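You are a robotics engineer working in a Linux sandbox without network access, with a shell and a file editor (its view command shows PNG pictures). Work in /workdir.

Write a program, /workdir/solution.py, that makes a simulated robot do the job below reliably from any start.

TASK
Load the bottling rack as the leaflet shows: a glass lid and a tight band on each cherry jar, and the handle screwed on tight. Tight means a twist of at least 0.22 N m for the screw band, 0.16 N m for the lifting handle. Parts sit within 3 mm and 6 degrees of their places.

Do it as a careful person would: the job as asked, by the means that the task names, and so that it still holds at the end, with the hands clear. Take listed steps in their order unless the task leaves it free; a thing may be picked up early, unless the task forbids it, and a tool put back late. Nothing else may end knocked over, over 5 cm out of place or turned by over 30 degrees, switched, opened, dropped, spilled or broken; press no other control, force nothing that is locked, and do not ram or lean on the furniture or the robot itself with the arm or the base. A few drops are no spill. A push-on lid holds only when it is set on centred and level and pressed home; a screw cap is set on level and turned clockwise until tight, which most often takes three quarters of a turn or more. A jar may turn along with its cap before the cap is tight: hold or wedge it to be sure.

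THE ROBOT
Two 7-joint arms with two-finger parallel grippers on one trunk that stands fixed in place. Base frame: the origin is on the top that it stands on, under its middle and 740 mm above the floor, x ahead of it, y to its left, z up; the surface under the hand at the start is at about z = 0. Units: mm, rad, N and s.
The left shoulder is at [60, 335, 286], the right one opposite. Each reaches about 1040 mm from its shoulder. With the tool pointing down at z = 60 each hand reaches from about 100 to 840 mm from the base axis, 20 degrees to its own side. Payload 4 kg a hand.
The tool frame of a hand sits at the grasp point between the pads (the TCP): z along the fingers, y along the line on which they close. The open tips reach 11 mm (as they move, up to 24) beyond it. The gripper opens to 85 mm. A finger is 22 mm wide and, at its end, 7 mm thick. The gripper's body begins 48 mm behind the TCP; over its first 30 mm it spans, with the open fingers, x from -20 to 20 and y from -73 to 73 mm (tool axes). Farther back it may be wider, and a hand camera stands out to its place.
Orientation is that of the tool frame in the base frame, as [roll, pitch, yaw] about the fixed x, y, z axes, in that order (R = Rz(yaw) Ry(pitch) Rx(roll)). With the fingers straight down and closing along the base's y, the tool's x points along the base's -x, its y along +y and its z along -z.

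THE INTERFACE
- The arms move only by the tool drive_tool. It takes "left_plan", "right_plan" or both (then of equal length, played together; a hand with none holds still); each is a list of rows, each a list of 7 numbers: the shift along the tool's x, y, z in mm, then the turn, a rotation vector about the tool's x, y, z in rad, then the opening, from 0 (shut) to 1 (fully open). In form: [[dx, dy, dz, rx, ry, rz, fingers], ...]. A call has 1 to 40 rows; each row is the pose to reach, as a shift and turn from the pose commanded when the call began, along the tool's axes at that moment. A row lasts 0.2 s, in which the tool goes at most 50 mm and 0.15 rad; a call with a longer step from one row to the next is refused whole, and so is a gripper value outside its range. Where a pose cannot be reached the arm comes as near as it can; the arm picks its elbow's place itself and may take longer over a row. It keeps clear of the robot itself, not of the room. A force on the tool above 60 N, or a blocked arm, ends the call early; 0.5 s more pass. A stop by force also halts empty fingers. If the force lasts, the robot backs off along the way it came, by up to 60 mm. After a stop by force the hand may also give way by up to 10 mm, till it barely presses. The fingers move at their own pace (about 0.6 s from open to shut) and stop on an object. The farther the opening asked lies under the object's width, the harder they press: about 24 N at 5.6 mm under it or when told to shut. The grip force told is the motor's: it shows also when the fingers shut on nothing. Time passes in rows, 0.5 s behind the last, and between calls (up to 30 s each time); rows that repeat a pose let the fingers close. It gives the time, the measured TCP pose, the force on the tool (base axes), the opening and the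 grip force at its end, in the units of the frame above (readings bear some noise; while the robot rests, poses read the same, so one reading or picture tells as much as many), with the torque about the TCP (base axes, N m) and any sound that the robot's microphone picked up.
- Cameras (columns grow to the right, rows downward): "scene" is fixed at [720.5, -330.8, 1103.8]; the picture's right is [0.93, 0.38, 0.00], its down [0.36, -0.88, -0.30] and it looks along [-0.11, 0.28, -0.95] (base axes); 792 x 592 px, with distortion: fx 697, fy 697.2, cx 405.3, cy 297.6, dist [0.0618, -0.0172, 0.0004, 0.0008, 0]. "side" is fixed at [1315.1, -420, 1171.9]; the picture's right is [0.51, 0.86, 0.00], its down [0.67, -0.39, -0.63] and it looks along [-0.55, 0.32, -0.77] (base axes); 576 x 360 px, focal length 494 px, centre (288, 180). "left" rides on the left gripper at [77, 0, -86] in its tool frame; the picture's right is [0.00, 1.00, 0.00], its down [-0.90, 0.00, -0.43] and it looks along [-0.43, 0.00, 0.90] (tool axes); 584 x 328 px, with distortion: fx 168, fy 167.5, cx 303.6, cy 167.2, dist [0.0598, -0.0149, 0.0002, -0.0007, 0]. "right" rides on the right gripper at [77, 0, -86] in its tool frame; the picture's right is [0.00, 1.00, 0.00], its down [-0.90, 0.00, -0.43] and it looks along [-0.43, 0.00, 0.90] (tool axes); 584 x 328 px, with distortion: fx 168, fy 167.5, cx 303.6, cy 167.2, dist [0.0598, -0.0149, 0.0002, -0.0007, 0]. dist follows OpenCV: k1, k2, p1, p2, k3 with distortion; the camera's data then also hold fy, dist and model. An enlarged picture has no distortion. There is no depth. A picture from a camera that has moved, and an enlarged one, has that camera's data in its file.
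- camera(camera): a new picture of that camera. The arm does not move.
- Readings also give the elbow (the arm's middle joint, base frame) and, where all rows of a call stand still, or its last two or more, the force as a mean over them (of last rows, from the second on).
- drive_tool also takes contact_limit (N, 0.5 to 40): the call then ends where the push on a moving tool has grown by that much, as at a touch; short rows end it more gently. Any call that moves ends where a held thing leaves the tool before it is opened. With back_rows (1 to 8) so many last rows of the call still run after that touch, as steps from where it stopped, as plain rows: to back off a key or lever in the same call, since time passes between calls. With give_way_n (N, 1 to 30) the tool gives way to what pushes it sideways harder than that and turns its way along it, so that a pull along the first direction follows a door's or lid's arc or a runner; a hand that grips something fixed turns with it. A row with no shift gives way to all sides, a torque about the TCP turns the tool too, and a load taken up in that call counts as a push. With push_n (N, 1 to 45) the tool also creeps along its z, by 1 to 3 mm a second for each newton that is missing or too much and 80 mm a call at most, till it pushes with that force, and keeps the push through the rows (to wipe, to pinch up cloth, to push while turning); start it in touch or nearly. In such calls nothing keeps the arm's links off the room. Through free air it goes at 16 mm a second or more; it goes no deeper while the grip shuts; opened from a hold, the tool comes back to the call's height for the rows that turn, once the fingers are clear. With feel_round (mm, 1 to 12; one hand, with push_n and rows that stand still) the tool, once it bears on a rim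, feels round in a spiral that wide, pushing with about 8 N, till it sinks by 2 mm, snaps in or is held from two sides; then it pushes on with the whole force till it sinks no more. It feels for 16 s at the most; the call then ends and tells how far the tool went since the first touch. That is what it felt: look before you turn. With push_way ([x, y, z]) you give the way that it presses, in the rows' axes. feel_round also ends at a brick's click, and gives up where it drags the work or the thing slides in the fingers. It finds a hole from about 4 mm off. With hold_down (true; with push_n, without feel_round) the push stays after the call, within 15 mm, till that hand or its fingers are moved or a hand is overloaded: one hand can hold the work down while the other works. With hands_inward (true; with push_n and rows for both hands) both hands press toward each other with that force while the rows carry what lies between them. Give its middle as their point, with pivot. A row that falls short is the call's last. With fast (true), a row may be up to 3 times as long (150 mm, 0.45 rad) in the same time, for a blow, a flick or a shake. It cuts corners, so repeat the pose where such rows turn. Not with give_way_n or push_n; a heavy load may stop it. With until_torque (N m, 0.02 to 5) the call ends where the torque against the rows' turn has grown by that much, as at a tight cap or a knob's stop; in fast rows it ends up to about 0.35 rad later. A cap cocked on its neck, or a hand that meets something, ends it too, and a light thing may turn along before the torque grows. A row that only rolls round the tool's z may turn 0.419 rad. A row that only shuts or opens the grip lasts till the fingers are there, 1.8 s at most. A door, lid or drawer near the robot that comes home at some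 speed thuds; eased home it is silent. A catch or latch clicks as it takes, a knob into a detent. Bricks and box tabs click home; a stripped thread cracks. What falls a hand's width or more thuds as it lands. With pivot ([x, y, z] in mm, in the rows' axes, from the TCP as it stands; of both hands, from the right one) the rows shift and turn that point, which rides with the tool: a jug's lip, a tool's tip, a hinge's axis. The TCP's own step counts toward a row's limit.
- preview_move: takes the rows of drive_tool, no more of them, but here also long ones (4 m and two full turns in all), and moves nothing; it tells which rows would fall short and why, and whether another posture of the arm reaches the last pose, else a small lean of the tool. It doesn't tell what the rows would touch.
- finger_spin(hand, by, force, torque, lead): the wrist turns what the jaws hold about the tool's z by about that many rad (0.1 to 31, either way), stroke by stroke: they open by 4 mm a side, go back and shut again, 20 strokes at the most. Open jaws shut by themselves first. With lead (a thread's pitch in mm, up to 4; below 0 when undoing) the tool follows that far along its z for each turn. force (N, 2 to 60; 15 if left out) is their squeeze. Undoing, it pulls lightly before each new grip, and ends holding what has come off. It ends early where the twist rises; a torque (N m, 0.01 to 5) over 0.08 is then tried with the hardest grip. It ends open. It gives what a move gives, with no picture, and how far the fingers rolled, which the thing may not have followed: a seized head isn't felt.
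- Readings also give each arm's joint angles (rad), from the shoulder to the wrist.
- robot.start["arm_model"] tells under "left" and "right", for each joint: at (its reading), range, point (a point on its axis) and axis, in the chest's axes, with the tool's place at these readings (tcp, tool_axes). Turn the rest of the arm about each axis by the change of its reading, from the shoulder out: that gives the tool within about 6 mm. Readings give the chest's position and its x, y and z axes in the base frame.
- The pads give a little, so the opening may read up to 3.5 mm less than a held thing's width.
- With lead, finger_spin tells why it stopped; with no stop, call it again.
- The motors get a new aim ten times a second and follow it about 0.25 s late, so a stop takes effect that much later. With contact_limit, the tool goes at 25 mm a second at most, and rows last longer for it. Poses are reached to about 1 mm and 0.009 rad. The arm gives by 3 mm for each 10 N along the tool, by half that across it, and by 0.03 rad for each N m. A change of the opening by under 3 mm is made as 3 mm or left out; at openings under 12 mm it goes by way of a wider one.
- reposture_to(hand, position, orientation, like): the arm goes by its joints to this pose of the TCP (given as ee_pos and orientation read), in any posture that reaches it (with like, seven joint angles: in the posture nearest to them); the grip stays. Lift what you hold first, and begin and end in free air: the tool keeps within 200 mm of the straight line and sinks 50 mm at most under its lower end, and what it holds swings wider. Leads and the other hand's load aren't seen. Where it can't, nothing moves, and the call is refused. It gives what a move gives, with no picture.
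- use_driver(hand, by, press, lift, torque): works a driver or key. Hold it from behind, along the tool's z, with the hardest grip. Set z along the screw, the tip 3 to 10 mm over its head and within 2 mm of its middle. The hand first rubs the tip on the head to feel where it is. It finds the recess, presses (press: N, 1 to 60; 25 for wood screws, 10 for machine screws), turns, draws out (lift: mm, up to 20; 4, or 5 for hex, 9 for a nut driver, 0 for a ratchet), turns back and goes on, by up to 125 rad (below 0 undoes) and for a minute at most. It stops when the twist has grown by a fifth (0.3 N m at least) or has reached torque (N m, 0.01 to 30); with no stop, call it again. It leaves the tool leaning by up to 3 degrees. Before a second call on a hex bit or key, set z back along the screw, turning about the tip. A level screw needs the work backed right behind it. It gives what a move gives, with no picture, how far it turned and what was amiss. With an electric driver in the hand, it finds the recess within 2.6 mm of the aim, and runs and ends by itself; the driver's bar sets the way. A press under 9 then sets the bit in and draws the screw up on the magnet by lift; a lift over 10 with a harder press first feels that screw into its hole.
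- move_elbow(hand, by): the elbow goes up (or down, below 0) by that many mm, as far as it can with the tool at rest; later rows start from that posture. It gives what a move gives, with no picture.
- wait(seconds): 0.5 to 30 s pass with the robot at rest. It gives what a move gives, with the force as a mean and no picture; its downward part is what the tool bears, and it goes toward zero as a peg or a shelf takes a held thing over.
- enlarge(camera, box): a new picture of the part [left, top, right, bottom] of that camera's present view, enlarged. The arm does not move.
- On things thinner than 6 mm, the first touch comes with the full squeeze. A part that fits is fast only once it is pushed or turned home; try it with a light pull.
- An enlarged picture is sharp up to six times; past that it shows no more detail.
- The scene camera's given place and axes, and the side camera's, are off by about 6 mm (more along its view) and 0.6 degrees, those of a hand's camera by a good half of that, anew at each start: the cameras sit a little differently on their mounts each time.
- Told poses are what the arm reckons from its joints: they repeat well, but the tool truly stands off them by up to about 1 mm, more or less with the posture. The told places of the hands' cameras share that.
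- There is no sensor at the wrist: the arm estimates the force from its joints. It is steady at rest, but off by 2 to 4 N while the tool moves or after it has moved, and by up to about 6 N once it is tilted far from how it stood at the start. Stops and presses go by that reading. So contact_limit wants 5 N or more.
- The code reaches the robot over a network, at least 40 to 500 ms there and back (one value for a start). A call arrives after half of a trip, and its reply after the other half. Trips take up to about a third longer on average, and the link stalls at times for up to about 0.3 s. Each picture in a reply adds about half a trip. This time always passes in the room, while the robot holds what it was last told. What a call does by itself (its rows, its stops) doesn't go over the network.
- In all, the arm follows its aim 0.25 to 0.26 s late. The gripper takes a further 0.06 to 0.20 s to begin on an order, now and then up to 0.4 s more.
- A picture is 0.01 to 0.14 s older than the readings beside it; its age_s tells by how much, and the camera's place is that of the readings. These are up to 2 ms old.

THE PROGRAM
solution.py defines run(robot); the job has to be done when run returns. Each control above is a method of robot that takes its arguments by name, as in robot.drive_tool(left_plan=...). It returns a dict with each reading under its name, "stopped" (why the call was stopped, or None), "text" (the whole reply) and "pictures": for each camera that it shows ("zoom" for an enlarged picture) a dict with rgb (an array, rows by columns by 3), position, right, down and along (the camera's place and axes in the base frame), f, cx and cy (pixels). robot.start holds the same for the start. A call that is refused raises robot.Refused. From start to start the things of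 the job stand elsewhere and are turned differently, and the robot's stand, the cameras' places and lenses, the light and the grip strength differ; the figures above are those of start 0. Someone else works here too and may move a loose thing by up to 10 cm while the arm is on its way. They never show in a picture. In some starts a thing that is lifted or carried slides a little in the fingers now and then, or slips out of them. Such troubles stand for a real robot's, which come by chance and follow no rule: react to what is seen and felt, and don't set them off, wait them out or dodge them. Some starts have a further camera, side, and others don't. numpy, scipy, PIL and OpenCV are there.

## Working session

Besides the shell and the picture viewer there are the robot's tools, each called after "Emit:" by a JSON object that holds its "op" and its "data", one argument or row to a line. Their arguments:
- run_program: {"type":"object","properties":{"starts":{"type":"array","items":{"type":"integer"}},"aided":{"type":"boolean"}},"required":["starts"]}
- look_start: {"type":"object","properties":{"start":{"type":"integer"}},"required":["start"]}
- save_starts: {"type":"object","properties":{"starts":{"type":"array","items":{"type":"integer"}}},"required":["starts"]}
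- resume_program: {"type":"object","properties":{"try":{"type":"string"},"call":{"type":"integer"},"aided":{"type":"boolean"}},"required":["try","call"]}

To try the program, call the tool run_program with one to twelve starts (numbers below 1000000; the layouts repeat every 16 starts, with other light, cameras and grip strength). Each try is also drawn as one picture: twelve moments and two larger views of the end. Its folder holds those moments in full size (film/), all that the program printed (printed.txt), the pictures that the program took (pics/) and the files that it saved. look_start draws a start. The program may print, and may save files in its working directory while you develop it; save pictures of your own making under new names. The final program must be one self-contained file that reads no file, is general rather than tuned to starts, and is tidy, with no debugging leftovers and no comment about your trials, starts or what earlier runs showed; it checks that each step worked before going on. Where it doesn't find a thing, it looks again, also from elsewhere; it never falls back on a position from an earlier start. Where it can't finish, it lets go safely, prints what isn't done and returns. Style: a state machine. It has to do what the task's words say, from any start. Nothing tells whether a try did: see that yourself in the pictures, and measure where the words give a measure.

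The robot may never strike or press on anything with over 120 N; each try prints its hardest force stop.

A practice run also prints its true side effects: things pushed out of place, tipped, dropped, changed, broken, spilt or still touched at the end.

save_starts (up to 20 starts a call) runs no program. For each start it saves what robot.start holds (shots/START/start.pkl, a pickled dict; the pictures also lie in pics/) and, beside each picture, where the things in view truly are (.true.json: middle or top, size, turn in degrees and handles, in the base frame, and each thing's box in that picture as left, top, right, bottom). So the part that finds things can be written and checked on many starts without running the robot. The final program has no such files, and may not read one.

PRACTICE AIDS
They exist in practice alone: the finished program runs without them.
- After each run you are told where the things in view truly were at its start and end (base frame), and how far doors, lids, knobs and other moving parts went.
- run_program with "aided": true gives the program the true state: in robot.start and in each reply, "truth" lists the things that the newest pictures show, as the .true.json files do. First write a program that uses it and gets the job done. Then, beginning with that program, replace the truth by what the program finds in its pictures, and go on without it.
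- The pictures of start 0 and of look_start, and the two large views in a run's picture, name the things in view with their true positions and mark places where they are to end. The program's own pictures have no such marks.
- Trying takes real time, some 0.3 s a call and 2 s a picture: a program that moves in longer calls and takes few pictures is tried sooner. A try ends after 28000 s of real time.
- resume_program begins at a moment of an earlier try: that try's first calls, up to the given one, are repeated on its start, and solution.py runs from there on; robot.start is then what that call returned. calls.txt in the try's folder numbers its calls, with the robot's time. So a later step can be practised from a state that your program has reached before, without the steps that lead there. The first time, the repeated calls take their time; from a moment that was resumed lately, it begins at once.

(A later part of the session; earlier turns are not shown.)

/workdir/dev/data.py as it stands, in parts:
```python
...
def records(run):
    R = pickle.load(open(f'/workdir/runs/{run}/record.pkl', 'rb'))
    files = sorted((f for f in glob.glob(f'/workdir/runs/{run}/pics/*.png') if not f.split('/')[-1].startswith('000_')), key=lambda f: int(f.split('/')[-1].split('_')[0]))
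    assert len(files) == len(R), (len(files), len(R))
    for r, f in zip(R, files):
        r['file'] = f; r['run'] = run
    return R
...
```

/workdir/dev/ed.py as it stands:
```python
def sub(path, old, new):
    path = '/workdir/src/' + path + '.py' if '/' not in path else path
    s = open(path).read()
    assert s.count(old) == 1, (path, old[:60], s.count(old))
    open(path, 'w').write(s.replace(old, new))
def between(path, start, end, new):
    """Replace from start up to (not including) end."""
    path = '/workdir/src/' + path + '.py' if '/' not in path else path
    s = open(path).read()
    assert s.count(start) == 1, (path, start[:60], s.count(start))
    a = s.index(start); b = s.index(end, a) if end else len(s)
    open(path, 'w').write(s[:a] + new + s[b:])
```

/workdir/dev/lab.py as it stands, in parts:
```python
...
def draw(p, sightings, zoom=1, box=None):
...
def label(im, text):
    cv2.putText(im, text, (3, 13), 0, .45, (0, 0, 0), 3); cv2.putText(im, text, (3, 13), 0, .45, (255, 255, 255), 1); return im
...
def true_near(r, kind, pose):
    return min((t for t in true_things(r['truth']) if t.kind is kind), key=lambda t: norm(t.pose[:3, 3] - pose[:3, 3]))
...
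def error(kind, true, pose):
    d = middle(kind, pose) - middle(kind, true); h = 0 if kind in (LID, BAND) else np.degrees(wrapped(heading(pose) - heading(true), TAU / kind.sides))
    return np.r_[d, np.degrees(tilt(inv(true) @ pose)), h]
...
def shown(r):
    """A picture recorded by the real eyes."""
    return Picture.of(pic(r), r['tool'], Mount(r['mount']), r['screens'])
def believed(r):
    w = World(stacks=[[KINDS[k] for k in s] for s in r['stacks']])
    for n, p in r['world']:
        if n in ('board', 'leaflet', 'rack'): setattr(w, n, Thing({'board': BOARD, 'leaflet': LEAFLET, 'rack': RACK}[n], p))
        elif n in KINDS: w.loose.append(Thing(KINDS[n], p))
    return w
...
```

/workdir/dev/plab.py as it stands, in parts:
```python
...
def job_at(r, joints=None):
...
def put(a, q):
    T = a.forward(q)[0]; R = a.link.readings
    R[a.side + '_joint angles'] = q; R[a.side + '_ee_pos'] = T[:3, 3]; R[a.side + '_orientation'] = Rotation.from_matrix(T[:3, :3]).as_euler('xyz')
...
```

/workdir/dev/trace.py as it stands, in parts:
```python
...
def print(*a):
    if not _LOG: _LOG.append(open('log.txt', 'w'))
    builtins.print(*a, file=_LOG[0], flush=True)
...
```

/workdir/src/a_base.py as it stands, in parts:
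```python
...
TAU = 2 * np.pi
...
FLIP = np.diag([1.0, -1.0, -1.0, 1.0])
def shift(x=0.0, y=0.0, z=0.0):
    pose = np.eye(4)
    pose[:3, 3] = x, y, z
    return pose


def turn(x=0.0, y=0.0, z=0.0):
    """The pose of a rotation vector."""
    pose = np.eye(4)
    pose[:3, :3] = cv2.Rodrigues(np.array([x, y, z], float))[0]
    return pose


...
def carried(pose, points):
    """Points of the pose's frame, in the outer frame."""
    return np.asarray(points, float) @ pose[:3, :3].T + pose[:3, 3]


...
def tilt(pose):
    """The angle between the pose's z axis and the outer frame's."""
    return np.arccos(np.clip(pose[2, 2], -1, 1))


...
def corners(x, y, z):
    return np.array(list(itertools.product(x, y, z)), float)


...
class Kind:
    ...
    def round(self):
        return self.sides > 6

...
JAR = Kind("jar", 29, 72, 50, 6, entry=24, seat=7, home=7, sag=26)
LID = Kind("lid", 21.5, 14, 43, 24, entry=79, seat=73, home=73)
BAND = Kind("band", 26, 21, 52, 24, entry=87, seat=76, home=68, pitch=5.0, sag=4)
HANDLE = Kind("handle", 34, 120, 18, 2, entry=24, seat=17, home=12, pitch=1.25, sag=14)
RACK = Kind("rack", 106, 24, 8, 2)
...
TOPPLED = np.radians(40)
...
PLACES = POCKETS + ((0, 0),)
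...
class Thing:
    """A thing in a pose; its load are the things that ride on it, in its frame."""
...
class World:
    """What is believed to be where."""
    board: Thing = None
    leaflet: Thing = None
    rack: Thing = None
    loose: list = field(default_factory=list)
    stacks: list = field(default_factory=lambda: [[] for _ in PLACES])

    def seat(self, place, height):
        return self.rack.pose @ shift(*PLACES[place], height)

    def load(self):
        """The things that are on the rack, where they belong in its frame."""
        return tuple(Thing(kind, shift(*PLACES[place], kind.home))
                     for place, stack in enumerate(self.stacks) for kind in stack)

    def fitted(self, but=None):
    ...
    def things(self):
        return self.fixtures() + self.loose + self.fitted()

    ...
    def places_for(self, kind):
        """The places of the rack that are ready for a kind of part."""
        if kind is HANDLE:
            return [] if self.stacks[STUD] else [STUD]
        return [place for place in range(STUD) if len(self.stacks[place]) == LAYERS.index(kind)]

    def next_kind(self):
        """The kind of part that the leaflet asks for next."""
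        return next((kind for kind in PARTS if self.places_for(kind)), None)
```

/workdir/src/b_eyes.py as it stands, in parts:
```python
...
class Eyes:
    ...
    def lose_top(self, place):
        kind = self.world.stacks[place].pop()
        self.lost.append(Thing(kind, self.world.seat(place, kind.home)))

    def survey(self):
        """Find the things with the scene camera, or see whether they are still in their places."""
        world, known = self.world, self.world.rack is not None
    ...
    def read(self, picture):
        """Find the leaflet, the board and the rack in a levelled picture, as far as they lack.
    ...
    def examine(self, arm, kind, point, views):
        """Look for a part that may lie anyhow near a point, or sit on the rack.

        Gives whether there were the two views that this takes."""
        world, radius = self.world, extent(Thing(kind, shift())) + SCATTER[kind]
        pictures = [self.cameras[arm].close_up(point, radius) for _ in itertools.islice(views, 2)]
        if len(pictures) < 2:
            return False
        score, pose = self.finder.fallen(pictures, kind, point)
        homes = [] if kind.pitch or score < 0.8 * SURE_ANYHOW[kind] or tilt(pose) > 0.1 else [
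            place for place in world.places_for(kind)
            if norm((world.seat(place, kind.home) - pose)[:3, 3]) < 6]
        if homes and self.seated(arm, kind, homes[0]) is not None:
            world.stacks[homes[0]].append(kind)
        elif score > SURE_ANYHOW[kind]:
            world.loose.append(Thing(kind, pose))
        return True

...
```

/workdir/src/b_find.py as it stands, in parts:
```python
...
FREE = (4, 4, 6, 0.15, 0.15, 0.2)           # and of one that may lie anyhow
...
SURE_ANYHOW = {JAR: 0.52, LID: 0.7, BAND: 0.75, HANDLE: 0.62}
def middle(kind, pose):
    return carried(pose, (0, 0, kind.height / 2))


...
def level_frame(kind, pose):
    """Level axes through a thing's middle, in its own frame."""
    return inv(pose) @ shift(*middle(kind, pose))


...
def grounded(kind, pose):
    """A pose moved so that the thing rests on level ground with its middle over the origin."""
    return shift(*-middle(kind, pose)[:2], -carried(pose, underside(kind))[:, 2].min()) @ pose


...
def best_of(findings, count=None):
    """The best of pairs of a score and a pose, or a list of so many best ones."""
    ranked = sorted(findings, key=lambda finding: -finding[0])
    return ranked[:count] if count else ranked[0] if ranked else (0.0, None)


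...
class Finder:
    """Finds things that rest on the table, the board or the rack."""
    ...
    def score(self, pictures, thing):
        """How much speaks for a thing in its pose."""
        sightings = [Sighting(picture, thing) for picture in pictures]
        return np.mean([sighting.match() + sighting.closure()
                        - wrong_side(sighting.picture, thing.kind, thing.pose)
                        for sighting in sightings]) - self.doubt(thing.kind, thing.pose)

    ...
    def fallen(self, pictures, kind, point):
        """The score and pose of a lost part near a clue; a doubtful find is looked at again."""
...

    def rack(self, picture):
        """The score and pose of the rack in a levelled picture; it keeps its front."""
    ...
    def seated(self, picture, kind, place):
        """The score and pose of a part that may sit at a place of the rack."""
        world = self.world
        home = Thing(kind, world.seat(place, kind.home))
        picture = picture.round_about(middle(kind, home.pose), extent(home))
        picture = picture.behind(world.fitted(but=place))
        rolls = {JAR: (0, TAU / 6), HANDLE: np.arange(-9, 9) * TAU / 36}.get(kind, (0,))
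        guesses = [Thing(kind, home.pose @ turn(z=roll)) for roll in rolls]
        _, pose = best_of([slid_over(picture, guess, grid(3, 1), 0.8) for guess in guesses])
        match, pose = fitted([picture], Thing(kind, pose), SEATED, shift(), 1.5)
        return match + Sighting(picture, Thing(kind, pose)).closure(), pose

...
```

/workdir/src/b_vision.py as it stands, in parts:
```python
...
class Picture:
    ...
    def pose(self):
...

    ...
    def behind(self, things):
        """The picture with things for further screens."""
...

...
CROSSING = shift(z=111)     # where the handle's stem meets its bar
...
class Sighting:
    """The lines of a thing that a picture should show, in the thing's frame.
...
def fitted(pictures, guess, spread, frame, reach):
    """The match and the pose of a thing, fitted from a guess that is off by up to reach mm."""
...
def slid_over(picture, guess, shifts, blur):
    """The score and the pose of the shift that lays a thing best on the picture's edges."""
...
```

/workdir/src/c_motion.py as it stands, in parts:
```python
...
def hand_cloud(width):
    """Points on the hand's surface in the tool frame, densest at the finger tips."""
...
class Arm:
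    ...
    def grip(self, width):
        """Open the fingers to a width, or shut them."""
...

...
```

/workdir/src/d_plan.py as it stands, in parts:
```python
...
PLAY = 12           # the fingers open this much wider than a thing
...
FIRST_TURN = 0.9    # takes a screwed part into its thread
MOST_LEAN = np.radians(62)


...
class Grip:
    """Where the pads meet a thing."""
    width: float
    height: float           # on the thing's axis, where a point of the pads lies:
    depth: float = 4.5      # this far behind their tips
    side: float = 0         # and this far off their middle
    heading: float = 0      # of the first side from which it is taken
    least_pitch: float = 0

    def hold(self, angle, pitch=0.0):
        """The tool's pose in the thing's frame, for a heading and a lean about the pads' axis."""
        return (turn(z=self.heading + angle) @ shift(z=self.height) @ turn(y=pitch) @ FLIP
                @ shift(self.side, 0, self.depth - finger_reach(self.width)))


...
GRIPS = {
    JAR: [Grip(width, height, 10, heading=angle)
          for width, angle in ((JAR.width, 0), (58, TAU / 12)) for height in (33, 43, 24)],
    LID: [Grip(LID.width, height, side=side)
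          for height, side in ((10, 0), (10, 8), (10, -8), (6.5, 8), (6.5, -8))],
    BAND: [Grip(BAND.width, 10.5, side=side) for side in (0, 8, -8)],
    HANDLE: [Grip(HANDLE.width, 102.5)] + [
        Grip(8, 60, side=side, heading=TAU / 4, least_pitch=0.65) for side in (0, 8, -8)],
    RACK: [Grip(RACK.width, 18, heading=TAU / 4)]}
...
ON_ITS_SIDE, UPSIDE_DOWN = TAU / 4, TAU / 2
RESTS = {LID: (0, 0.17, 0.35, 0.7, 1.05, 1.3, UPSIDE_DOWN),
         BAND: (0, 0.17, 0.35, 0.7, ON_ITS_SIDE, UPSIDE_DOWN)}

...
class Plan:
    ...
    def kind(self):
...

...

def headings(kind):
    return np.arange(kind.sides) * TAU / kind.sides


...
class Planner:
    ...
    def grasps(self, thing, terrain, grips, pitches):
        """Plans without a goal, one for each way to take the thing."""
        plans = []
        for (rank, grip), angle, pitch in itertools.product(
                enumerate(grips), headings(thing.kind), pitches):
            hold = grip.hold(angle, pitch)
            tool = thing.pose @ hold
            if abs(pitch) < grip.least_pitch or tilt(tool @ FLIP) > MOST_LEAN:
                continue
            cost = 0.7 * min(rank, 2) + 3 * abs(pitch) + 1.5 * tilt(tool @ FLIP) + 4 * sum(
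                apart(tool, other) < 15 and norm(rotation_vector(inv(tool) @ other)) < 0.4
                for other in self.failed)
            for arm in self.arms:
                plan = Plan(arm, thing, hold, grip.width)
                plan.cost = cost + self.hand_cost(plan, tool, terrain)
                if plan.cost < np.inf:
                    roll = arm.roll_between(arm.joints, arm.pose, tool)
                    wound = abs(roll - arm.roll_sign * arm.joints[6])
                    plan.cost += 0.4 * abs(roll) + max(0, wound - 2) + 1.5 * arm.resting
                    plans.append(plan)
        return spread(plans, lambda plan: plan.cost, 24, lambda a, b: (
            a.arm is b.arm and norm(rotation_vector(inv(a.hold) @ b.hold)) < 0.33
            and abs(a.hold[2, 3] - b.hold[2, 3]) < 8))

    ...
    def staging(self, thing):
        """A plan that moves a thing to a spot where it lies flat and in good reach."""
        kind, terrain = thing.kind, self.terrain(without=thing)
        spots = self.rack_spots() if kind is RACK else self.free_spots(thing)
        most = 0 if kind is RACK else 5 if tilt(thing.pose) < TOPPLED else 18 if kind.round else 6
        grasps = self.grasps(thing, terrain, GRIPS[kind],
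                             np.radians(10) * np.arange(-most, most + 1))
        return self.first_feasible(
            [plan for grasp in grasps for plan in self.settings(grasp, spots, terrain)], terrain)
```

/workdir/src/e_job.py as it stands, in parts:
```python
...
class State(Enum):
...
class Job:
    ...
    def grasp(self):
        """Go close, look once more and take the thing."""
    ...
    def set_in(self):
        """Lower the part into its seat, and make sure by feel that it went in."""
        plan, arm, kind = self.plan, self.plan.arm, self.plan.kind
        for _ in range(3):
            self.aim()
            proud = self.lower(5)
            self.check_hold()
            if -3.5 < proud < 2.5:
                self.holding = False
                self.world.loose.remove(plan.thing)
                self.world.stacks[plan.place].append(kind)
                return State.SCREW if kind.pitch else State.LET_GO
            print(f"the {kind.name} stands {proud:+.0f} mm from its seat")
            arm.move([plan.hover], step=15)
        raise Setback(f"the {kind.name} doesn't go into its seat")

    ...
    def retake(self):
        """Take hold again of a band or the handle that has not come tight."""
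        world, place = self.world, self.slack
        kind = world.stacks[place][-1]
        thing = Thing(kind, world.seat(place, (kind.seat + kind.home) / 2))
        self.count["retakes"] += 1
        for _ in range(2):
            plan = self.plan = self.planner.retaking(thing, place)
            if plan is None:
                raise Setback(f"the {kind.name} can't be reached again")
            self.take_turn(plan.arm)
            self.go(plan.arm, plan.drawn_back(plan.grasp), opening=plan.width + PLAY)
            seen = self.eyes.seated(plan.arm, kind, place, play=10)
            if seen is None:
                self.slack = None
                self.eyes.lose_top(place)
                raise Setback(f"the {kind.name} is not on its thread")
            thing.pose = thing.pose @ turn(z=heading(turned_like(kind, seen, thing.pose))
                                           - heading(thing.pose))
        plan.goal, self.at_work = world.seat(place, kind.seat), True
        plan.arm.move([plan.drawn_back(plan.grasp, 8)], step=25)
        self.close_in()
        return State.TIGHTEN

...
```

View /tmp/m.png

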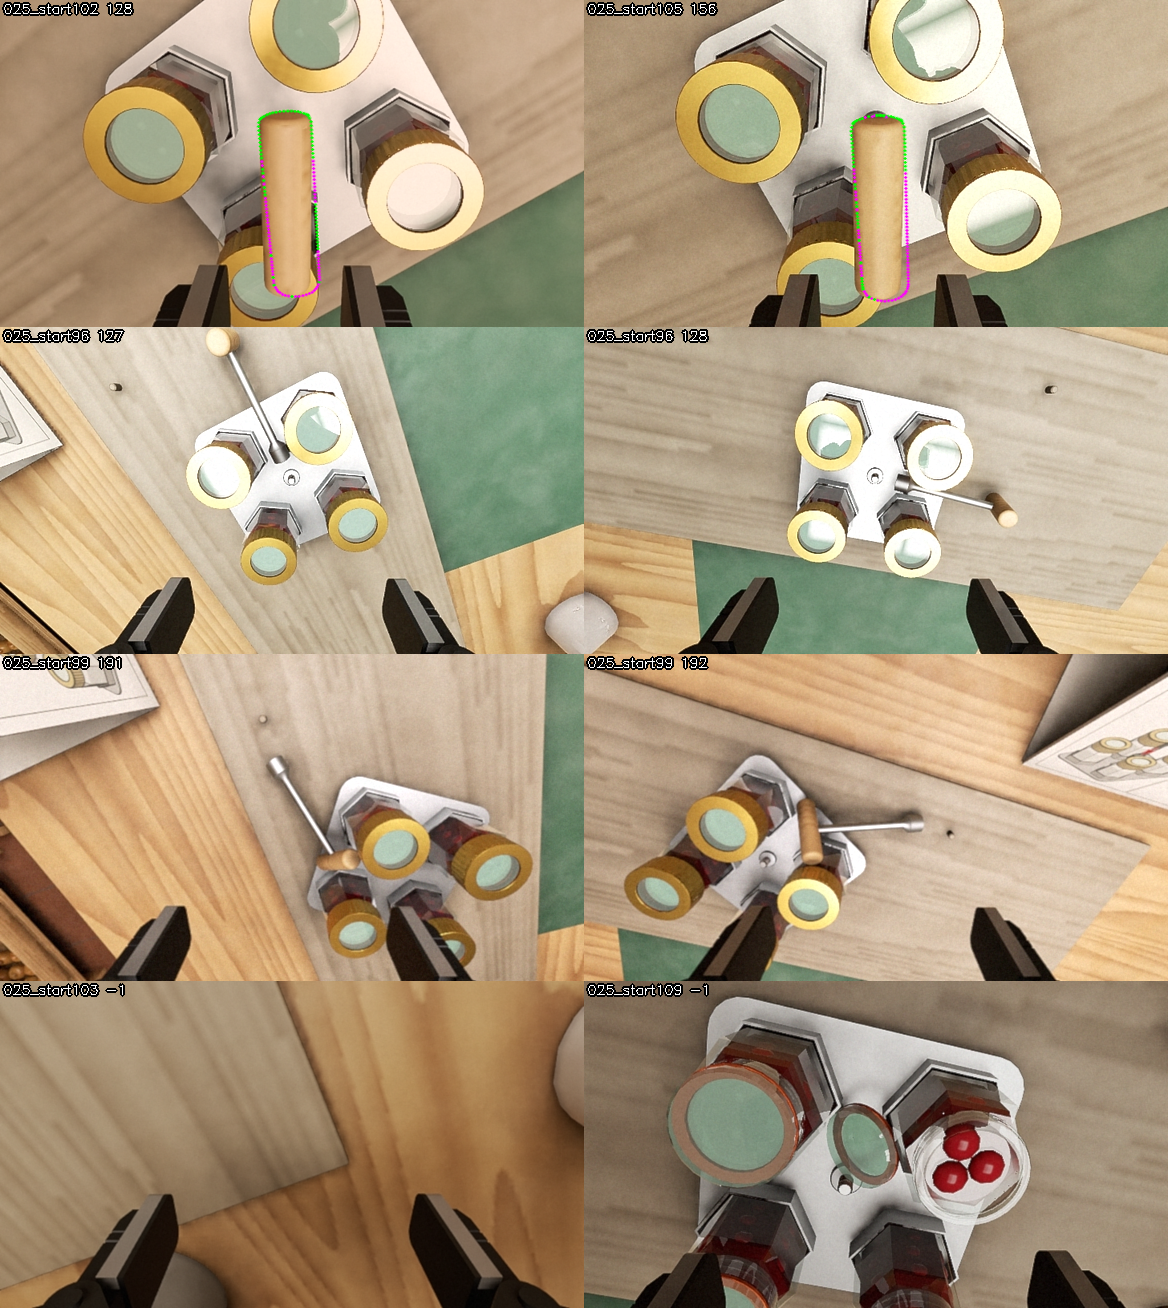

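```bash
cd /workdir; cat dev/plab.py; grep -n "slack" src/*.py; python3 dev/sum.py 025 40 103 109 | cut -c1-150 | head -60
```

```text
"""Planner experiments on recorded situations."""
exec(open('/workdir/dev/lab.py').read())
import types
for _f in ('src/d_plan.py', 'src/e_job.py'): exec(compile(open('/workdir/' + _f).read(), _f, 'exec'))
class _Refused(Exception): pass
def job_at(r, joints=None):
    st = pickle.load(open('/workdir/shots/0/start.pkl', 'rb'))
    job = Job(types.SimpleNamespace(start=st, Refused=_Refused))
    w = believed(r); job.world.__dict__.update(w.__dict__)
    for a in job.arms:
        put(a, (joints or r.get('joints') or {}).get(a.side, Arm.REST)); a.can_follow = lambda path: True
        a.move = lambda path, a=a, **k: put(a, a.follow(a.joints, path))
        a.resting = norm(a.pose[:3, 3] - a.rest[:3, 3]) < 30
    return job
def put(a, q):
    T = a.forward(q)[0]; R = a.link.readings
    R[a.side + '_joint angles'] = q; R[a.side + '_ee_pos'] = T[:3, 3]; R[a.side + '_orientation'] = Rotation.from_matrix(T[:3, :3]).as_euler('xyz')
def why(a, joints, path):
    for goal in in_steps(a.forward(joints)[0], path, 50):
        q = a.follow(joints, [goal])
        if q is None: return 'fails at %s from q %s' % (goal[:3, 3].round(), joints.round(2))
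        joints = q
    return 'ok q %s' % joints.round(1)
src/e_job.py:36:        self.slack = None       # the place of a band or handle that is set on but not yet tight
src/e_job.py:264:        if self.slack is not None:
src/e_job.py:360:        self.slack, hold = plan.place, inv(plan.goal) @ arm.pose
src/e_job.py:374:        world, place = self.world, self.slack
src/e_job.py:386:                self.slack = None
src/e_job.py:401:        self.slack = None
src/e_job.py:457:        if self.slack is not None:
src/e_job.py:458:            lacking.append(f"the {self.world.stacks[self.slack][-1].name} is not tight")
== start103 [2172  moves 18 staged 6 examined 35 | Not done: 1 x band not fitted; 1 x handle not fitted
  149 carry: DROP band row 16/21 over [12 -1 102.]
  153 ~ examine #85 band at [371 72 107.]: ['0.39'] err [-72 43.3 20.5] tilt 13/83 yaw 0.0 missing 1
  154 ~ examine #87 band at [416 31 36.]: ['0.29'] err [-5.3 -4.4 13.2] tilt 50/83 yaw 0.0 missing 1
  155 ~ examine #89 band at [388 122 36.]: ['0.33'] err [-73.2 53.9 -28.7] tilt 157/83 yaw 0.0 missing 1
  156 ~ examine #91 band at [744 132 36.]: ['0.50'] err [-51.7 62.4 6.9] tilt 90/0 yaw 0.0 missing 1
  157 ~ examine #93 band at [657 134 36.]: ['0.37'] err [-74.6 65.3 0.2] tilt 80/0 yaw 0.0 missing 1
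  158 ~ examine #95 band at [222 129 36.]: ['0.33'] err [-213 109.3 -20.4] tilt 110/83 yaw 0.0 missing 1
  159 ~ examine #97 band at [294 129 36.]: ['0.32'] err [-132.8 104.1 -53.7] tilt 95/83 yaw 0.0 missing 1
  160 ~ search #99 stacks [2, 2, 2, 2, 0] loose h b b b rack [415.5 31.2 10 ] 93 board [429.5 -24.1]
  161 ~ search #108 stacks [2, 2, 2, 2, 0] loose h b b b rack [415.5 31.2 10 ] 93 board [429.5 -24.1]
  162 ~ search #117 stacks [2, 2, 2, 2, 0] loose h b b b rack [415.5 31.2 10 ] 93 board [429.5 -24.1]
  163 ~ search #126 stacks [2, 2, 2, 2, 0] loose h b b b rack [415.5 31.2 10 ] 93 board [429.5 -24.1]
  164 ~ search #135 stacks [2, 2, 2, 2, 0] loose h b b b rack [415.5 31.2 10 ] 93 board [429.5 -24.1]
  249 set_in: FEIGNED in aim
  260 ~ examine #181 band at [371 72 107.]: ['0.32'] err [-11.6 39.8 -5.6] tilt 97/0 yaw 0.0 missing 1
  261 ~ examine #183 band at [416 31 36.]: ['0.29'] err [-1.5 2 2.1] tilt 160/83 yaw 0.0 missing 1
  262 ~ examine #185 band at [738 132 36.]: ['0.50'] err [56.6 251.4 9.7] tilt 90/0 yaw 0.0 missing 1
  263 ~ examine #187 band at [660 134 36.]: ['0.40'] err [209 88.4 10.6] tilt 107/83 yaw 0.0 missing 1
  264 ~ examine #189 band at [291 101 36.]: ['0.39'] err [-81.7 63.4 -88.8] tilt 110/0 yaw 0.0 missing 1
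  265 ~ examine #191 band at [277 129 36.]: ['0.31'] err [-81.7 59.7 -93.7] tilt 96/0 yaw 0.0 missing 1
  266 ~ examine #193 band at [90 -146 20.]: ['0.49'] err [-290.1 -144.6 -88.8] tilt 93/0 yaw 0.0 missing 1
  267 ~ search #195 stacks [3, 3, 2, 2, 0] loose h b rack [415.5 31.2 10.2] 93 board [429.5 -24.1]
  268 ~ search #204 stacks [3, 3, 2, 2, 0] loose h b rack [415.5 31.2 10.2] 93 board [429.5 -24.1]
  269 ~ search #213 stacks [3, 3, 2, 2, 0] loose h b rack [415.5 31.2 10.2] 93 board [429.5 -24.1]
  270 ~ search #222 stacks [3, 3, 2, 2, 0] loose h b rack [415.5 31.2 10.2] 93 board [429.5 -24.1]
  271 ~ search #231 stacks [3, 3, 2, 2, 0] loose h b rack [415.5 31.2 10.2] 93 board [429.5 -24.1]
  294 choose: no band is in sight and in reach
  298 ~ examine #254 band at [371 72 107.]: ['0.30'] err [26.4 40.3 -4.4] tilt 77/0 yaw 0.0 missing 1
  299 ~ examine #256 band at [415 31 36.]: ['0.29'] err [-1.8 -3.3 20.5] tilt 107/83 yaw 0.0 missing 1
  300 ~ examine #258 band at [741 132 36.]: ['0.51'] err [280.4 62.3 -61.4] tilt 90/0 yaw 0.0 missing 1
  301 ~ examine #260 band at [648 134 36.]: ['0.35'] err [218.7 81.7 -60.3] tilt 113/0 yaw 0.0 missing 1
  302 ~ examine #262 band at [256 129 36.]: ['0.37'] err [-76.6 64.9 -63.3] tilt 111/0 yaw 0.0 missing 1
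  303 ~ examine #264 band at [280 129 36.]: ['0.34'] err [-75.6 64.7 -70.8] tilt 110/0 yaw 0.0 missing 1
  304 ~ examine #266 band at [656 103 36.]: ['0.43'] err [198.3 58.4 -77.8] tilt 67/0 yaw 0.0 missing 1
  305 ~ search #268 stacks [3, 3, 2, 3, 0] loose h rack [415.5 31.2 10.3] 93 board [429.5 -24.1]
  306 ~ search #277 stacks [3, 3, 2, 3, 0] loose h rack [415.5 31.2 10.3] 93 board [429.5 -24.1]
  307 ~ search #286 stacks [3, 3, 2, 3, 0] loose h rack [415.5 31.2 10.3] 93 board [429.5 -24.1]
  308 ~ search #295 stacks [3, 3, 2, 3, 0] loose h rack [415.5 31.2 10.3] 93 board [429.5 -24.1]
  309 ~ search #304 stacks [3, 3, 2, 3, 0] loose h rack [415.5 31.2 10.3] 93 board [429.5 -24.1]
  314 choose: no band is in sight and in reach
== start109 [916 + moves 13 staged 3 examined 13 | Not done: 1 x lid not fitted; 4 x band not fitted; 1 x handle not fitted
  5 ~ examine #13 handle at [568 67 70.]: ['1.06'] err [-0.2 0.1 -0.4] tilt 0/0 yaw 0.1 missing 0
  28 grasp: the jar is not where it was
  33 ~ examine #37 jar at [255 81 46.]: ['1.24'] err [-0.2 -0.4 0.7] tilt 0/0 yaw 0.1 missing 0
  98 carry:  row 6 (left hand): the held thing left the tool
  102 ~ examine #75 lid at [561 -20 17.]: ['1.22'] err [-0 -0.8 -0.9] tilt 0/0 yaw 0.0 missing 0
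  138 carry: DROP lid row 10/16 over [36 28 90.]
  142 ~ examine #98 lid at [414 -5 79.]: ['0.63'] err [-0.7 85.7 -16.8] tilt 16/0 yaw 0.0 missing 1
  143 ~ examine #100 lid at [430 -44 32.]: ['0.58'] err [-2.2 -67.9 -10.8] tilt 9/0 yaw 0.0 missing 1
  144 ~ examine #102 lid at [661 -187 7.]: ['0.32'] err [-21.6 -112.6 21.5] tilt 100/0 yaw 0.0 missing 1
  145 ~ examine #104 lid at [206 -190 7.]: ['0.44'] err [-182.9 -84.7 -65.8] tilt 105/0 yaw 0.0 missing 1
  146 ~ examine #106 lid at [85 -147 17.]: ['0.56'] err [-249.2 -78.7 -91.9] tilt 97/0 yaw 0.0 missing 1
  147 ~ examine #108 lid at [201 -259 7.]: ['0.24'] err [-221.7 -123 -107.4] tilt 110/0 yaw 0.0 missing 1
  148 ~ search #110 stacks [1, 1, 2, 1, 0] loose b14 b b b l l h rack [430 -43.5 10 ] 0 board [428.9 -23.9]
  149 ~ search #119 stacks [1, 1, 2, 1, 0] loose b14 b b b l l h rack [430 -43.5 10 ] 0 board [428.9 -23.9]
  150 ~ search #128 stacks [1, 1, 2, 1, 0] loose b14 b b b l l h rack [430 -43.5 10 ] 0 board [428.9 -23.9]
  151 ~ search #137 stacks [1, 1, 2, 1, 0] loose b14 b b b l l h rack [430 -43.5 10 ] 0 board [428.9 -23.9]
  152 ~ search #146 stacks [1, 1, 2, 1, 0] loose b14 b b b l l h rack [430 -43.5 10 ] 0 board [428.9 -23.9]
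  193 choose: no lid is in sight and in reach
```

```bash
cd /workdir; cat > /tmp/e.py <<'E'
exec(open('dev/ed.py').read())
# (a) finer guesses for a seated part, along the whole thread
sub('b_find','''        rolls = {JAR: (0, TAU / 6), HANDLE: np.arange(-9, 9) * TAU / 36}.get(kind, (0,))
        guesses = [Thing(kind, home.pose @ turn(z=roll)) for roll in rolls]
''','''        rolls = {JAR: (0, TAU / 6), HANDLE: np.arange(-36, 36) * TAU / 144}.get(kind, (0,))
        guesses = [Thing(kind, home.pose @ shift(z=rise) @ turn(z=roll))
                   for roll in rolls for rise in np.arange(0, kind.seat - kind.home + 1, 2.5)]
''')
# (b) a screwed part that is found on its thread is tightened there
sub('a_base','''    stacks: list = field(default_factory=lambda: [[] for _ in PLACES])
''','''    stacks: list = field(default_factory=lambda: [[] for _ in PLACES])
    slack: int = None   # the place of a band or handle that is set on but not yet tight
''')
sub('a_base','''    def next_kind(self):''','''    def put(self, kind, place):
        """Note a part as set on at a place of the rack."""
        self.stacks[place].append(kind)
        if kind.pitch:
            self.slack = place

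    def next_kind(self):''')
sub('e_job','''        self.slack = None       # the place of a band or handle that is set on but not yet tight
''','')
sub('e_job','''        if self.slack is not None:
            return State.RETAKE''','''        if world.slack is not None:
            return State.RETAKE''')
sub('e_job','''                self.world.stacks[plan.place].append(kind)
''','''                self.world.put(kind, plan.place)
''')
sub('e_job','''        self.slack, hold = plan.place, inv(plan.goal) @ arm.pose
''','''        hold = inv(plan.goal) @ arm.pose
''')
sub('e_job','''self.world, self.slack
''','''self.world, self.world.slack
''')
sub('e_job','''                self.slack = None
                self.eyes.lose_top(place)''','''                self.eyes.lose_top(place)''')
sub('e_job','''        self.slack = None
        return State.LET_GO''','''        self.world.slack = None
        return State.LET_GO''')
sub('e_job','''        if self.slack is not None:
            lacking.append(f"the {self.world.stacks[self.slack][-1].name} is not tight")''','''        if self.world.slack is not None:
            lacking.append(f"the {self.world.stacks[self.world.slack][-1].name} is not tight")''')
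sub('b_eyes','''        self.lost.append(Thing(kind, self.world.seat(place, kind.home)))
''','''        self.lost.append(Thing(kind, self.world.seat(place, kind.home)))
        if self.world.slack == place:
            self.world.slack = None
''')
sub('b_eyes','''        homes = [] if kind.pitch or score < 0.8 * SURE_ANYHOW[kind] or tilt(pose) > 0.1 else [
            place for place in world.places_for(kind)
            if norm((world.seat(place, kind.home) - pose)[:3, 3]) < 6]
        if homes and self.seated(arm, kind, homes[0]) is not None:
            world.stacks[homes[0]].append(kind)
''','''        homes = [] if score < 0.8 * SURE_ANYHOW[kind] or tilt(pose) > 0.1 else [
            place for place in world.places_for(kind)
            if norm((world.seat(place, (kind.home + kind.seat) / 2) - pose)[:3, 3]) < 6]
        if homes and (kind.pitch or self.seated(arm, kind, homes[0]) is not None):
            world.put(kind, homes[0])
''')
# (c) more ways to take a fallen handle
sub('d_plan','''        Grip(8, 60, side=side, heading=TAU / 4, least_pitch=0.65) for side in (0, 8, -8)],''',
'''        Grip(8, height, side=side, heading=angle, least_pitch=0.65) for height in (60, 35, 85)
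        for side in (0, 8, -8) for angle in np.array([2, 1, 3, 0]) * TAU / 8],''')
sub('d_plan','''         BAND: (0, 0.17, 0.35, 0.7, ON_ITS_SIDE, UPSIDE_DOWN)}''','''         BAND: (0, 0.17, 0.35, 0.7, ON_ITS_SIDE, UPSIDE_DOWN), HANDLE: (0, ON_ITS_SIDE)}''')
sub('d_plan','''        most = 0 if kind is RACK else 5 if tilt(thing.pose) < TOPPLED else 18 if kind.round else 6
''','''        most = {JAR: 6, HANDLE: 10}.get(kind, 18) if tilt(thing.pose) > TOPPLED else 5
''')
sub('d_plan','''np.radians(10) * np.arange(-most, most + 1))''','''np.radians(10) * np.arange(-most, most + 1) * (kind is not RACK))''')
E
python3 /tmp/e.py; cat > /tmp/g15.py <<'E'
exec(open('/workdir/dev/plab.py').read())
for run,i in (('025_start102',128),('025_start105',156)):
    r=records(run)[i]; t0=time.time(); s,q=Finder(believed(r)).seated(shown(r),HANDLE,4); print(s,error(HANDLE,true_near(r,HANDLE,q).pose,q).round(1),time.time()-t0)
for run,i in (('025_start96',127),('025_start96',138),('025_start99',191),('025_start99',204)):
    R=records(run); r=R[i+1]; job=job_at(r); w=job.world
    s,q=Finder(w).fallen([shown(R[i]),shown(R[i+1])],HANDLE,r['centre']); th=Thing(HANDLE,q); w.loose.append(th)
    t0=time.time(); p=job.planner.staging(th)
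    print(run,i,'%.2f'%s,q[:3,3].round(),q[:3,2].round(2),q[:3,0].round(2),'%.0fs'%(time.time()-t0),p and (p.arm.side,p.width,p.hold[:3,3].round(),'pitch %.0f lean %.0f rest %.0f'%(np.degrees(tilt(p.hold@FLIP)),np.degrees(tilt(p.grasp@FLIP)),np.degrees(tilt(p.goal))),p.goal[:3,3].round(),round(p.cost,1)))
E
OMP_NUM_THREADS=1 python3 /tmp/g15.py
```

```text
1.3629833724665983 [-1.5  0.6 -0.3  0.1 -0.1] 0.636955738067627
1.3527813403676996 [-0.4 -1.5 -0.1  0.2  0.1] 0.6453983783721924
025_start96 127 0.83 [452. -44.  28.] [ 0.99 -0.03  0.16] [-0.16  0.01  0.99] 1s ('right', 8, array([12., 12., 95.]), 'pitch 60 lean 46 rest 0', array([595., -39.,  10.]), np.float64(11.4))
025_start96 138 0.92 [452. -44.  27.] [ 0.99 -0.02  0.17] [-0.17  0.01  0.99] 1s ('right', 8, array([12., 12., 95.]), 'pitch 60 lean 46 rest 0', array([595., -39.,  10.]), np.float64(11.4))
025_start99 191 0.66 [543.  77.  19.] [-0.93 -0.26  0.27] [ 0.36 -0.37  0.86] 1s ('right', 8, array([15., 15., 38.]), 'pitch 60 lean 22 rest 0', array([549., -70.,  10.]), np.float64(11.4))
025_start99 204 0.73 [545.  76.  19.] [-0.93 -0.25  0.27] [ 0.35 -0.42  0.84] 1s ('right', 8, array([15., 15., 38.]), 'pitch 60 lean 20 rest 0', array([549., -70.,  10.]), np.float64(12.7))
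```

```bash
cd /workdir; cat > /tmp/e.py <<'E'
exec(open('dev/ed.py').read())
sub('d_plan','''    least_pitch: float = 0
''','''    at_stem: bool = False
''')
sub('d_plan','''heading=angle, least_pitch=0.65)''','''heading=angle, at_stem=True)''')
sub('d_plan','''def headings(kind):''','''def meets_bar(hold, width):
    """Whether a hand that takes the handle by its stem meets the bar."""
    points = carried(inv(CROSSING) @ hold, np.r_[hand_cloud(width), hand_cloud(width + PLAY)])
    return norm(points - np.clip(points, (-34, 0, 0), (34, 0, 0)), axis=1).min() < 14


def headings(kind):''')
sub('d_plan','''            if abs(pitch) < grip.least_pitch or tilt(tool @ FLIP) > MOST_LEAN:''',
'''            if tilt(tool @ FLIP) > MOST_LEAN or grip.at_stem and meets_bar(hold, grip.width):''')
sub('d_plan','''        most = {JAR: 6, HANDLE: 10}.get(kind, 18) if tilt(thing.pose) > TOPPLED else 5
        grasps = self.grasps(thing, terrain, GRIPS[kind],
                             np.radians(10) * np.arange(-most, most + 1) * (kind is not RACK))
''','''        most = MOST_PITCH[kind] if tilt(thing.pose) > TOPPLED else min(MOST_PITCH[kind], 50)
        grasps = self.grasps(thing, terrain, GRIPS[kind], np.radians(range(-most, most + 1, 10)))
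''')
sub('d_plan','''MOST_LEAN = np.radians(62)
''','''MOST_LEAN = np.radians(62)                                          # of the hand from the vertical
MOST_PITCH = {JAR: 60, LID: 180, BAND: 180, HANDLE: 100, RACK: 0}   # degrees from a thing's axis
''')
E
python3 /tmp/e.py; OMP_NUM_THREADS=1 python3 /tmp/g15.py; cat > /tmp/g16.py <<'E'
exec(open('/workdir/dev/plab.py').read())
ims=[]
def wedged(w,picture,kind):
    G=[]
    for quarter in np.arange(4)*TAU/4:
        gap=w.rack.pose@turn(z=quarter)
        sh=corners(np.arange(8,66,2),np.arange(-10,11,2),(-2,0,2,5,9))@gap[:3,:3].T
        for yaw in (-.4,-.2,0,.2,.4):
            for lean in np.r_[np.arange(1,2.2,.14),-np.arange(1,2.2,.14)]:
                G.append(slid_over(picture,Thing(kind,gap@shift(z=7)@grounded(kind,turn(z=yaw)@turn(x=lean))),sh,1.2))
    return [p for _,p in best_of(G,8)]
for run,i,kind in (('025_start103',85,BAND),('025_start103',87,BAND),('025_start103',183,BAND),('025_start109',98,LID),('025_start109',100,LID)):
    R=records(run); r=R[i+1]; job=job_at(r); w=job.world; F=Finder(w); t0=time.time()
    P=[shown(R[i]).behind(w.things()),shown(R[i+1]).behind(w.things())]
    fits=[fitted(P,Thing(kind,g),FREE,level_frame(kind,g),2)[1] for p in P for g in wedged(w,p,kind)]
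    s,q=best_of([(F.score(P,Thing(kind,q)),q) for q in fits]); dt=time.time()-t0
    t=[x for x in r['truth'] if kind.name in x['name'] and x['tilt']>40][0]
    th=Thing(kind,q); w.loose.append(th); p=job.planner.staging(th)
    print(run,i,'%.2f'%s,middle(kind,q).round(),'%.0f'%np.degrees(tilt(q)),t['centre'],t['tilt'],'%.0fs'%dt,p and (p.arm.side,p.hold[:3,3].round(),'pitch %.0f lean %.0f rest %.0f'%(np.degrees(tilt(p.hold@FLIP)),np.degrees(tilt(p.grasp@FLIP)),np.degrees(tilt(p.goal))),round(p.cost,1)))
    ims+= [label(draw(p,[Sighting(p,th)],1),f'{run} {i}') for p in P]
cv2.imwrite('/tmp/m.png',np.vstack([np.hstack(ims[k:k+2]) for k in range(0,10,2)]))
E
OMP_NUM_THREADS=1 python3 /tmp/g16.py
```

```text
1.3629833724665983 [-1.5  0.6 -0.3  0.1 -0.1] 0.637946605682373
1.3527813403676996 [-0.4 -1.5 -0.1  0.2  0.1] 0.6485142707824707
025_start96 127 0.83 [452. -44.  28.] [ 0.99 -0.03  0.16] [-0.16  0.01  0.99] 1s ('right', 18, array([ 19.,   0., 109.]), 'pitch 70 lean 11 rest 90', array([597.,  21.,  44.]), np.float64(35.4))
025_start96 138 0.92 [452. -44.  27.] [ 0.99 -0.02  0.17] [-0.17  0.01  0.99] 1s ('right', 8, array([14., 14., 67.]), 'pitch 50 lean 50 rest 0', array([595., -39.,  10.]), np.float64(16.0))
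025_start99 191 0.66 [543.  77.  19.] [-0.93 -0.26  0.27] [ 0.36 -0.37  0.86] 1s ('right', 8, array([15., 15., 38.]), 'pitch 60 lean 22 rest 0', array([549., -70.,  10.]), np.float64(11.4))
025_start99 204 0.73 [545.  76.  19.] [-0.93 -0.25  0.27] [ 0.35 -0.42  0.84] 1s ('right', 8, array([15., 15., 38.]), 'pitch 60 lean 20 rest 0', array([549., -70.,  10.]), np.float64(12.7))
025_start103 85 0.74 [442.  29.  47.] 84 [441.0, 29.0, 48.0] 83 8s ('right', array([ -0., -16.,  13.]), 'pitch 80 lean 5 rest 40', np.float64(15.5))
025_start103 87 0.72 [441.  28.  47.] 84 [441.0, 29.0, 48.0] 83 9s ('right', array([ -4., -15.,  13.]), 'pitch 80 lean 4 rest 40', np.float64(15.5))
025_start103 183 0.74 [441.  28.  47.] 84 [441.0, 28.0, 48.0] 83 9s NoneTraceback (most recent call last):
  File "/tmp/g16.py", line 17, in <module>
    t=[x for x in r['truth'] if kind.name in x['name'] and x['tilt']>40][0]
      ~~~~~~~~~~~~~~~~~~~~~~~~~~~~~~~~~~~~~~~~~~~~~~~~~~~~~~~~~~~~~~~~~~^^^
IndexError: list index out of range
```

View /tmp/m.png

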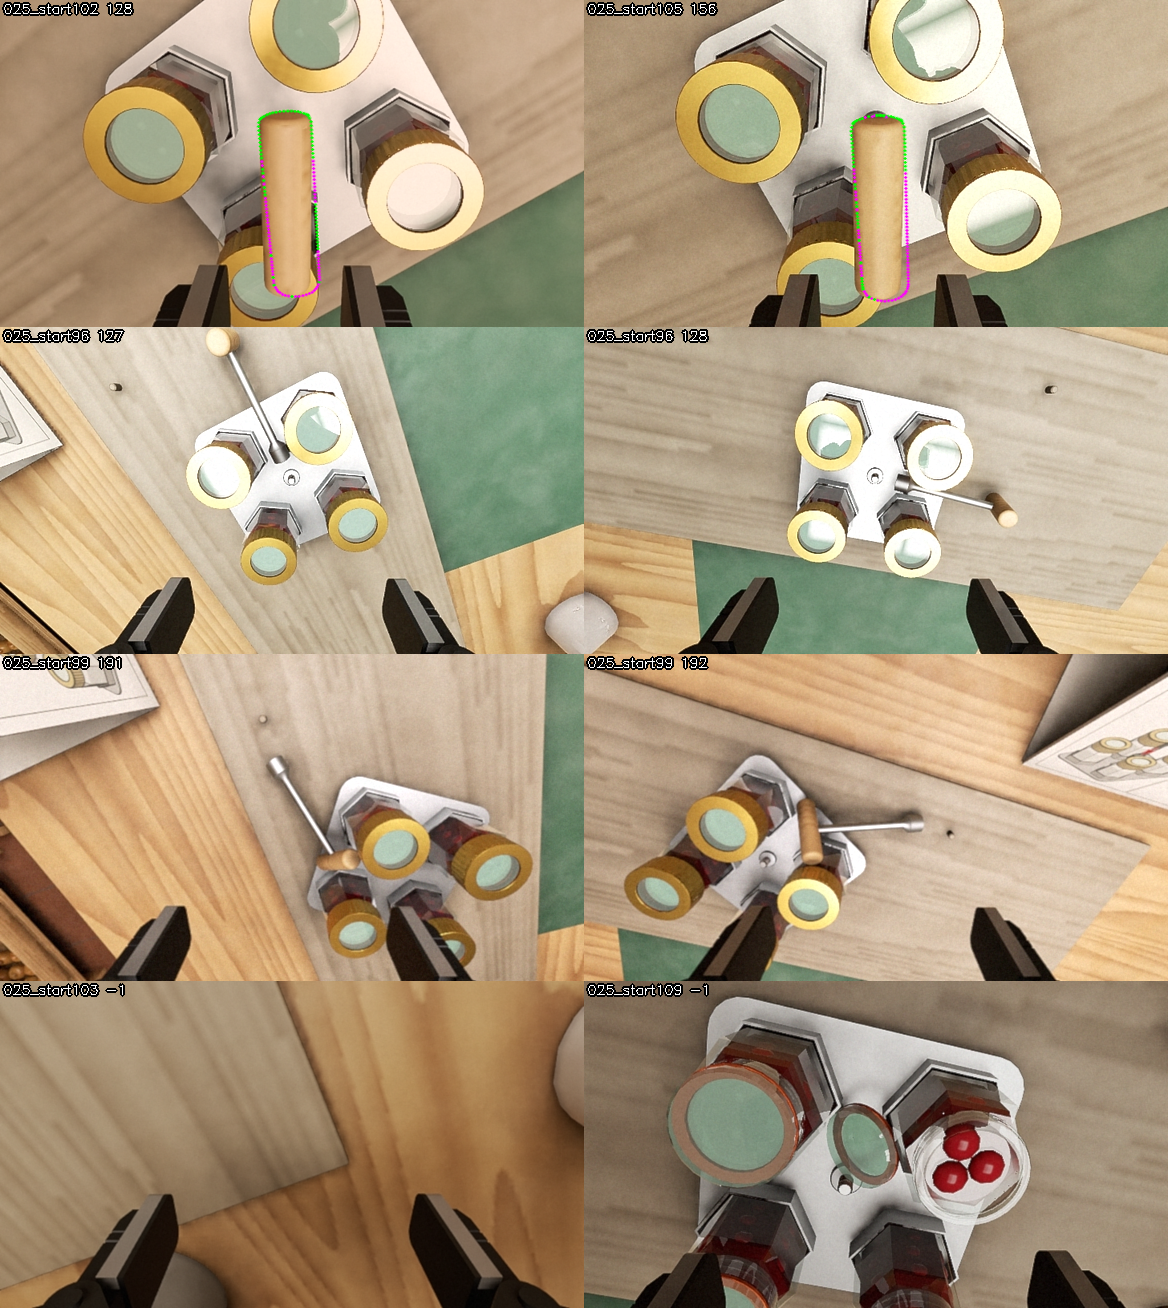

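```bash
cd /workdir && ls && ls src dev runs | head -120 && wc -l src/*.py && cat dev/build.sh && grep -n "slack" -r src dev/*.py
```

```text
__pycache__
dev
pics
runs
shots
solution.py
src
start0
summ.py
dev:
build.sh
cases.pkl
data.py
e1.py
e2.py
e3.py
e4.py
e5.py
e6.py
ed.py
f1.py
f2.py
f3.py
f4.py
f5.py
f6.py
f7.py
f8.py
f9.py
fake.py
fk.sh
g1.py
g2.py
g3.py
g4.py
g5.py
iktest.py
lab.py
mess.py
mont.py
plab.py
pr.sh
record.py
src_v1
sum.py
trace.py
truth_eyes.py
truth_things.py
vis.py
xlib.py

runs:
002_start0
004_start10
005_start26
006_start26
006_start42
006_start58
007_start10
008_start106
008_start26
008_start42
008_start58
008_start74
008_start90
009_start26
009_start42
009_start58
010_start0
010_start11
010_start15
010_start3
010_start8
010_start9
011_start15
012_start0
012_start11
012_start15
012_start3
012_start4
012_start5
012_start8
012_start9
013_start0
014_start0
015_start1
015_start12
015_start13
015_start14
015_start2
015_start31
015_start6
015_start7
016_start14
017_start12
018_start16
018_start17
018_start18
018_start21
018_start22
018_start23
018_start24
018_start29
018_start3
018_start4
019_start33
019_start44
020_start32
020_start34
020_start35
020_start37
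020_start41
020_start43
020_start46
020_start47
021_start48
021_start50
021_start52
021_start53
021_start54
021_start55
021_start56
021_start61
022_start51
022_start53
022_start54
022_start55
022_start57
022_start63
   260 src/a_base.py
   255 src/b_eyes.py
   352 src/b_find.py
   516 src/b_vision.py
   338 src/c_motion.py
   341 src/d_plan.py
   461 src/e_job.py
  2523 total
#!/bin/bash
cd /workdir
P="src/a_base.py src/c_motion.py src/b_vision.py src/b_find.py src/b_eyes.py src/d_plan.py src/e_job.py"
case $1 in
 dev) cat $P dev/trace.py dev/truth_things.py dev/record.py > solution.py;;
 mess) cat $P dev/mess.py dev/trace.py dev/truth_things.py dev/record.py > solution.py;;
 final) cat $P > solution.py;;
esac
python3 -m py_compile solution.py && wc -l solution.py
src/b_eyes.py:79:        if self.world.slack == place:
src/b_eyes.py:80:            self.world.slack = None
src/a_base.py:188:    slack: int = None   # the place of a band or handle that is set on but not yet tight
src/a_base.py:256:            self.slack = place
src/e_job.py:263:        if world.slack is not None:
src/e_job.py:373:        world, place = self.world, self.world.slack
src/e_job.py:399:        self.world.slack = None
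src/e_job.py:455:        if self.world.slack is not None:
src/e_job.py:456:            lacking.append(f"the {self.world.stacks[self.world.slack][-1].name} is not tight")
```

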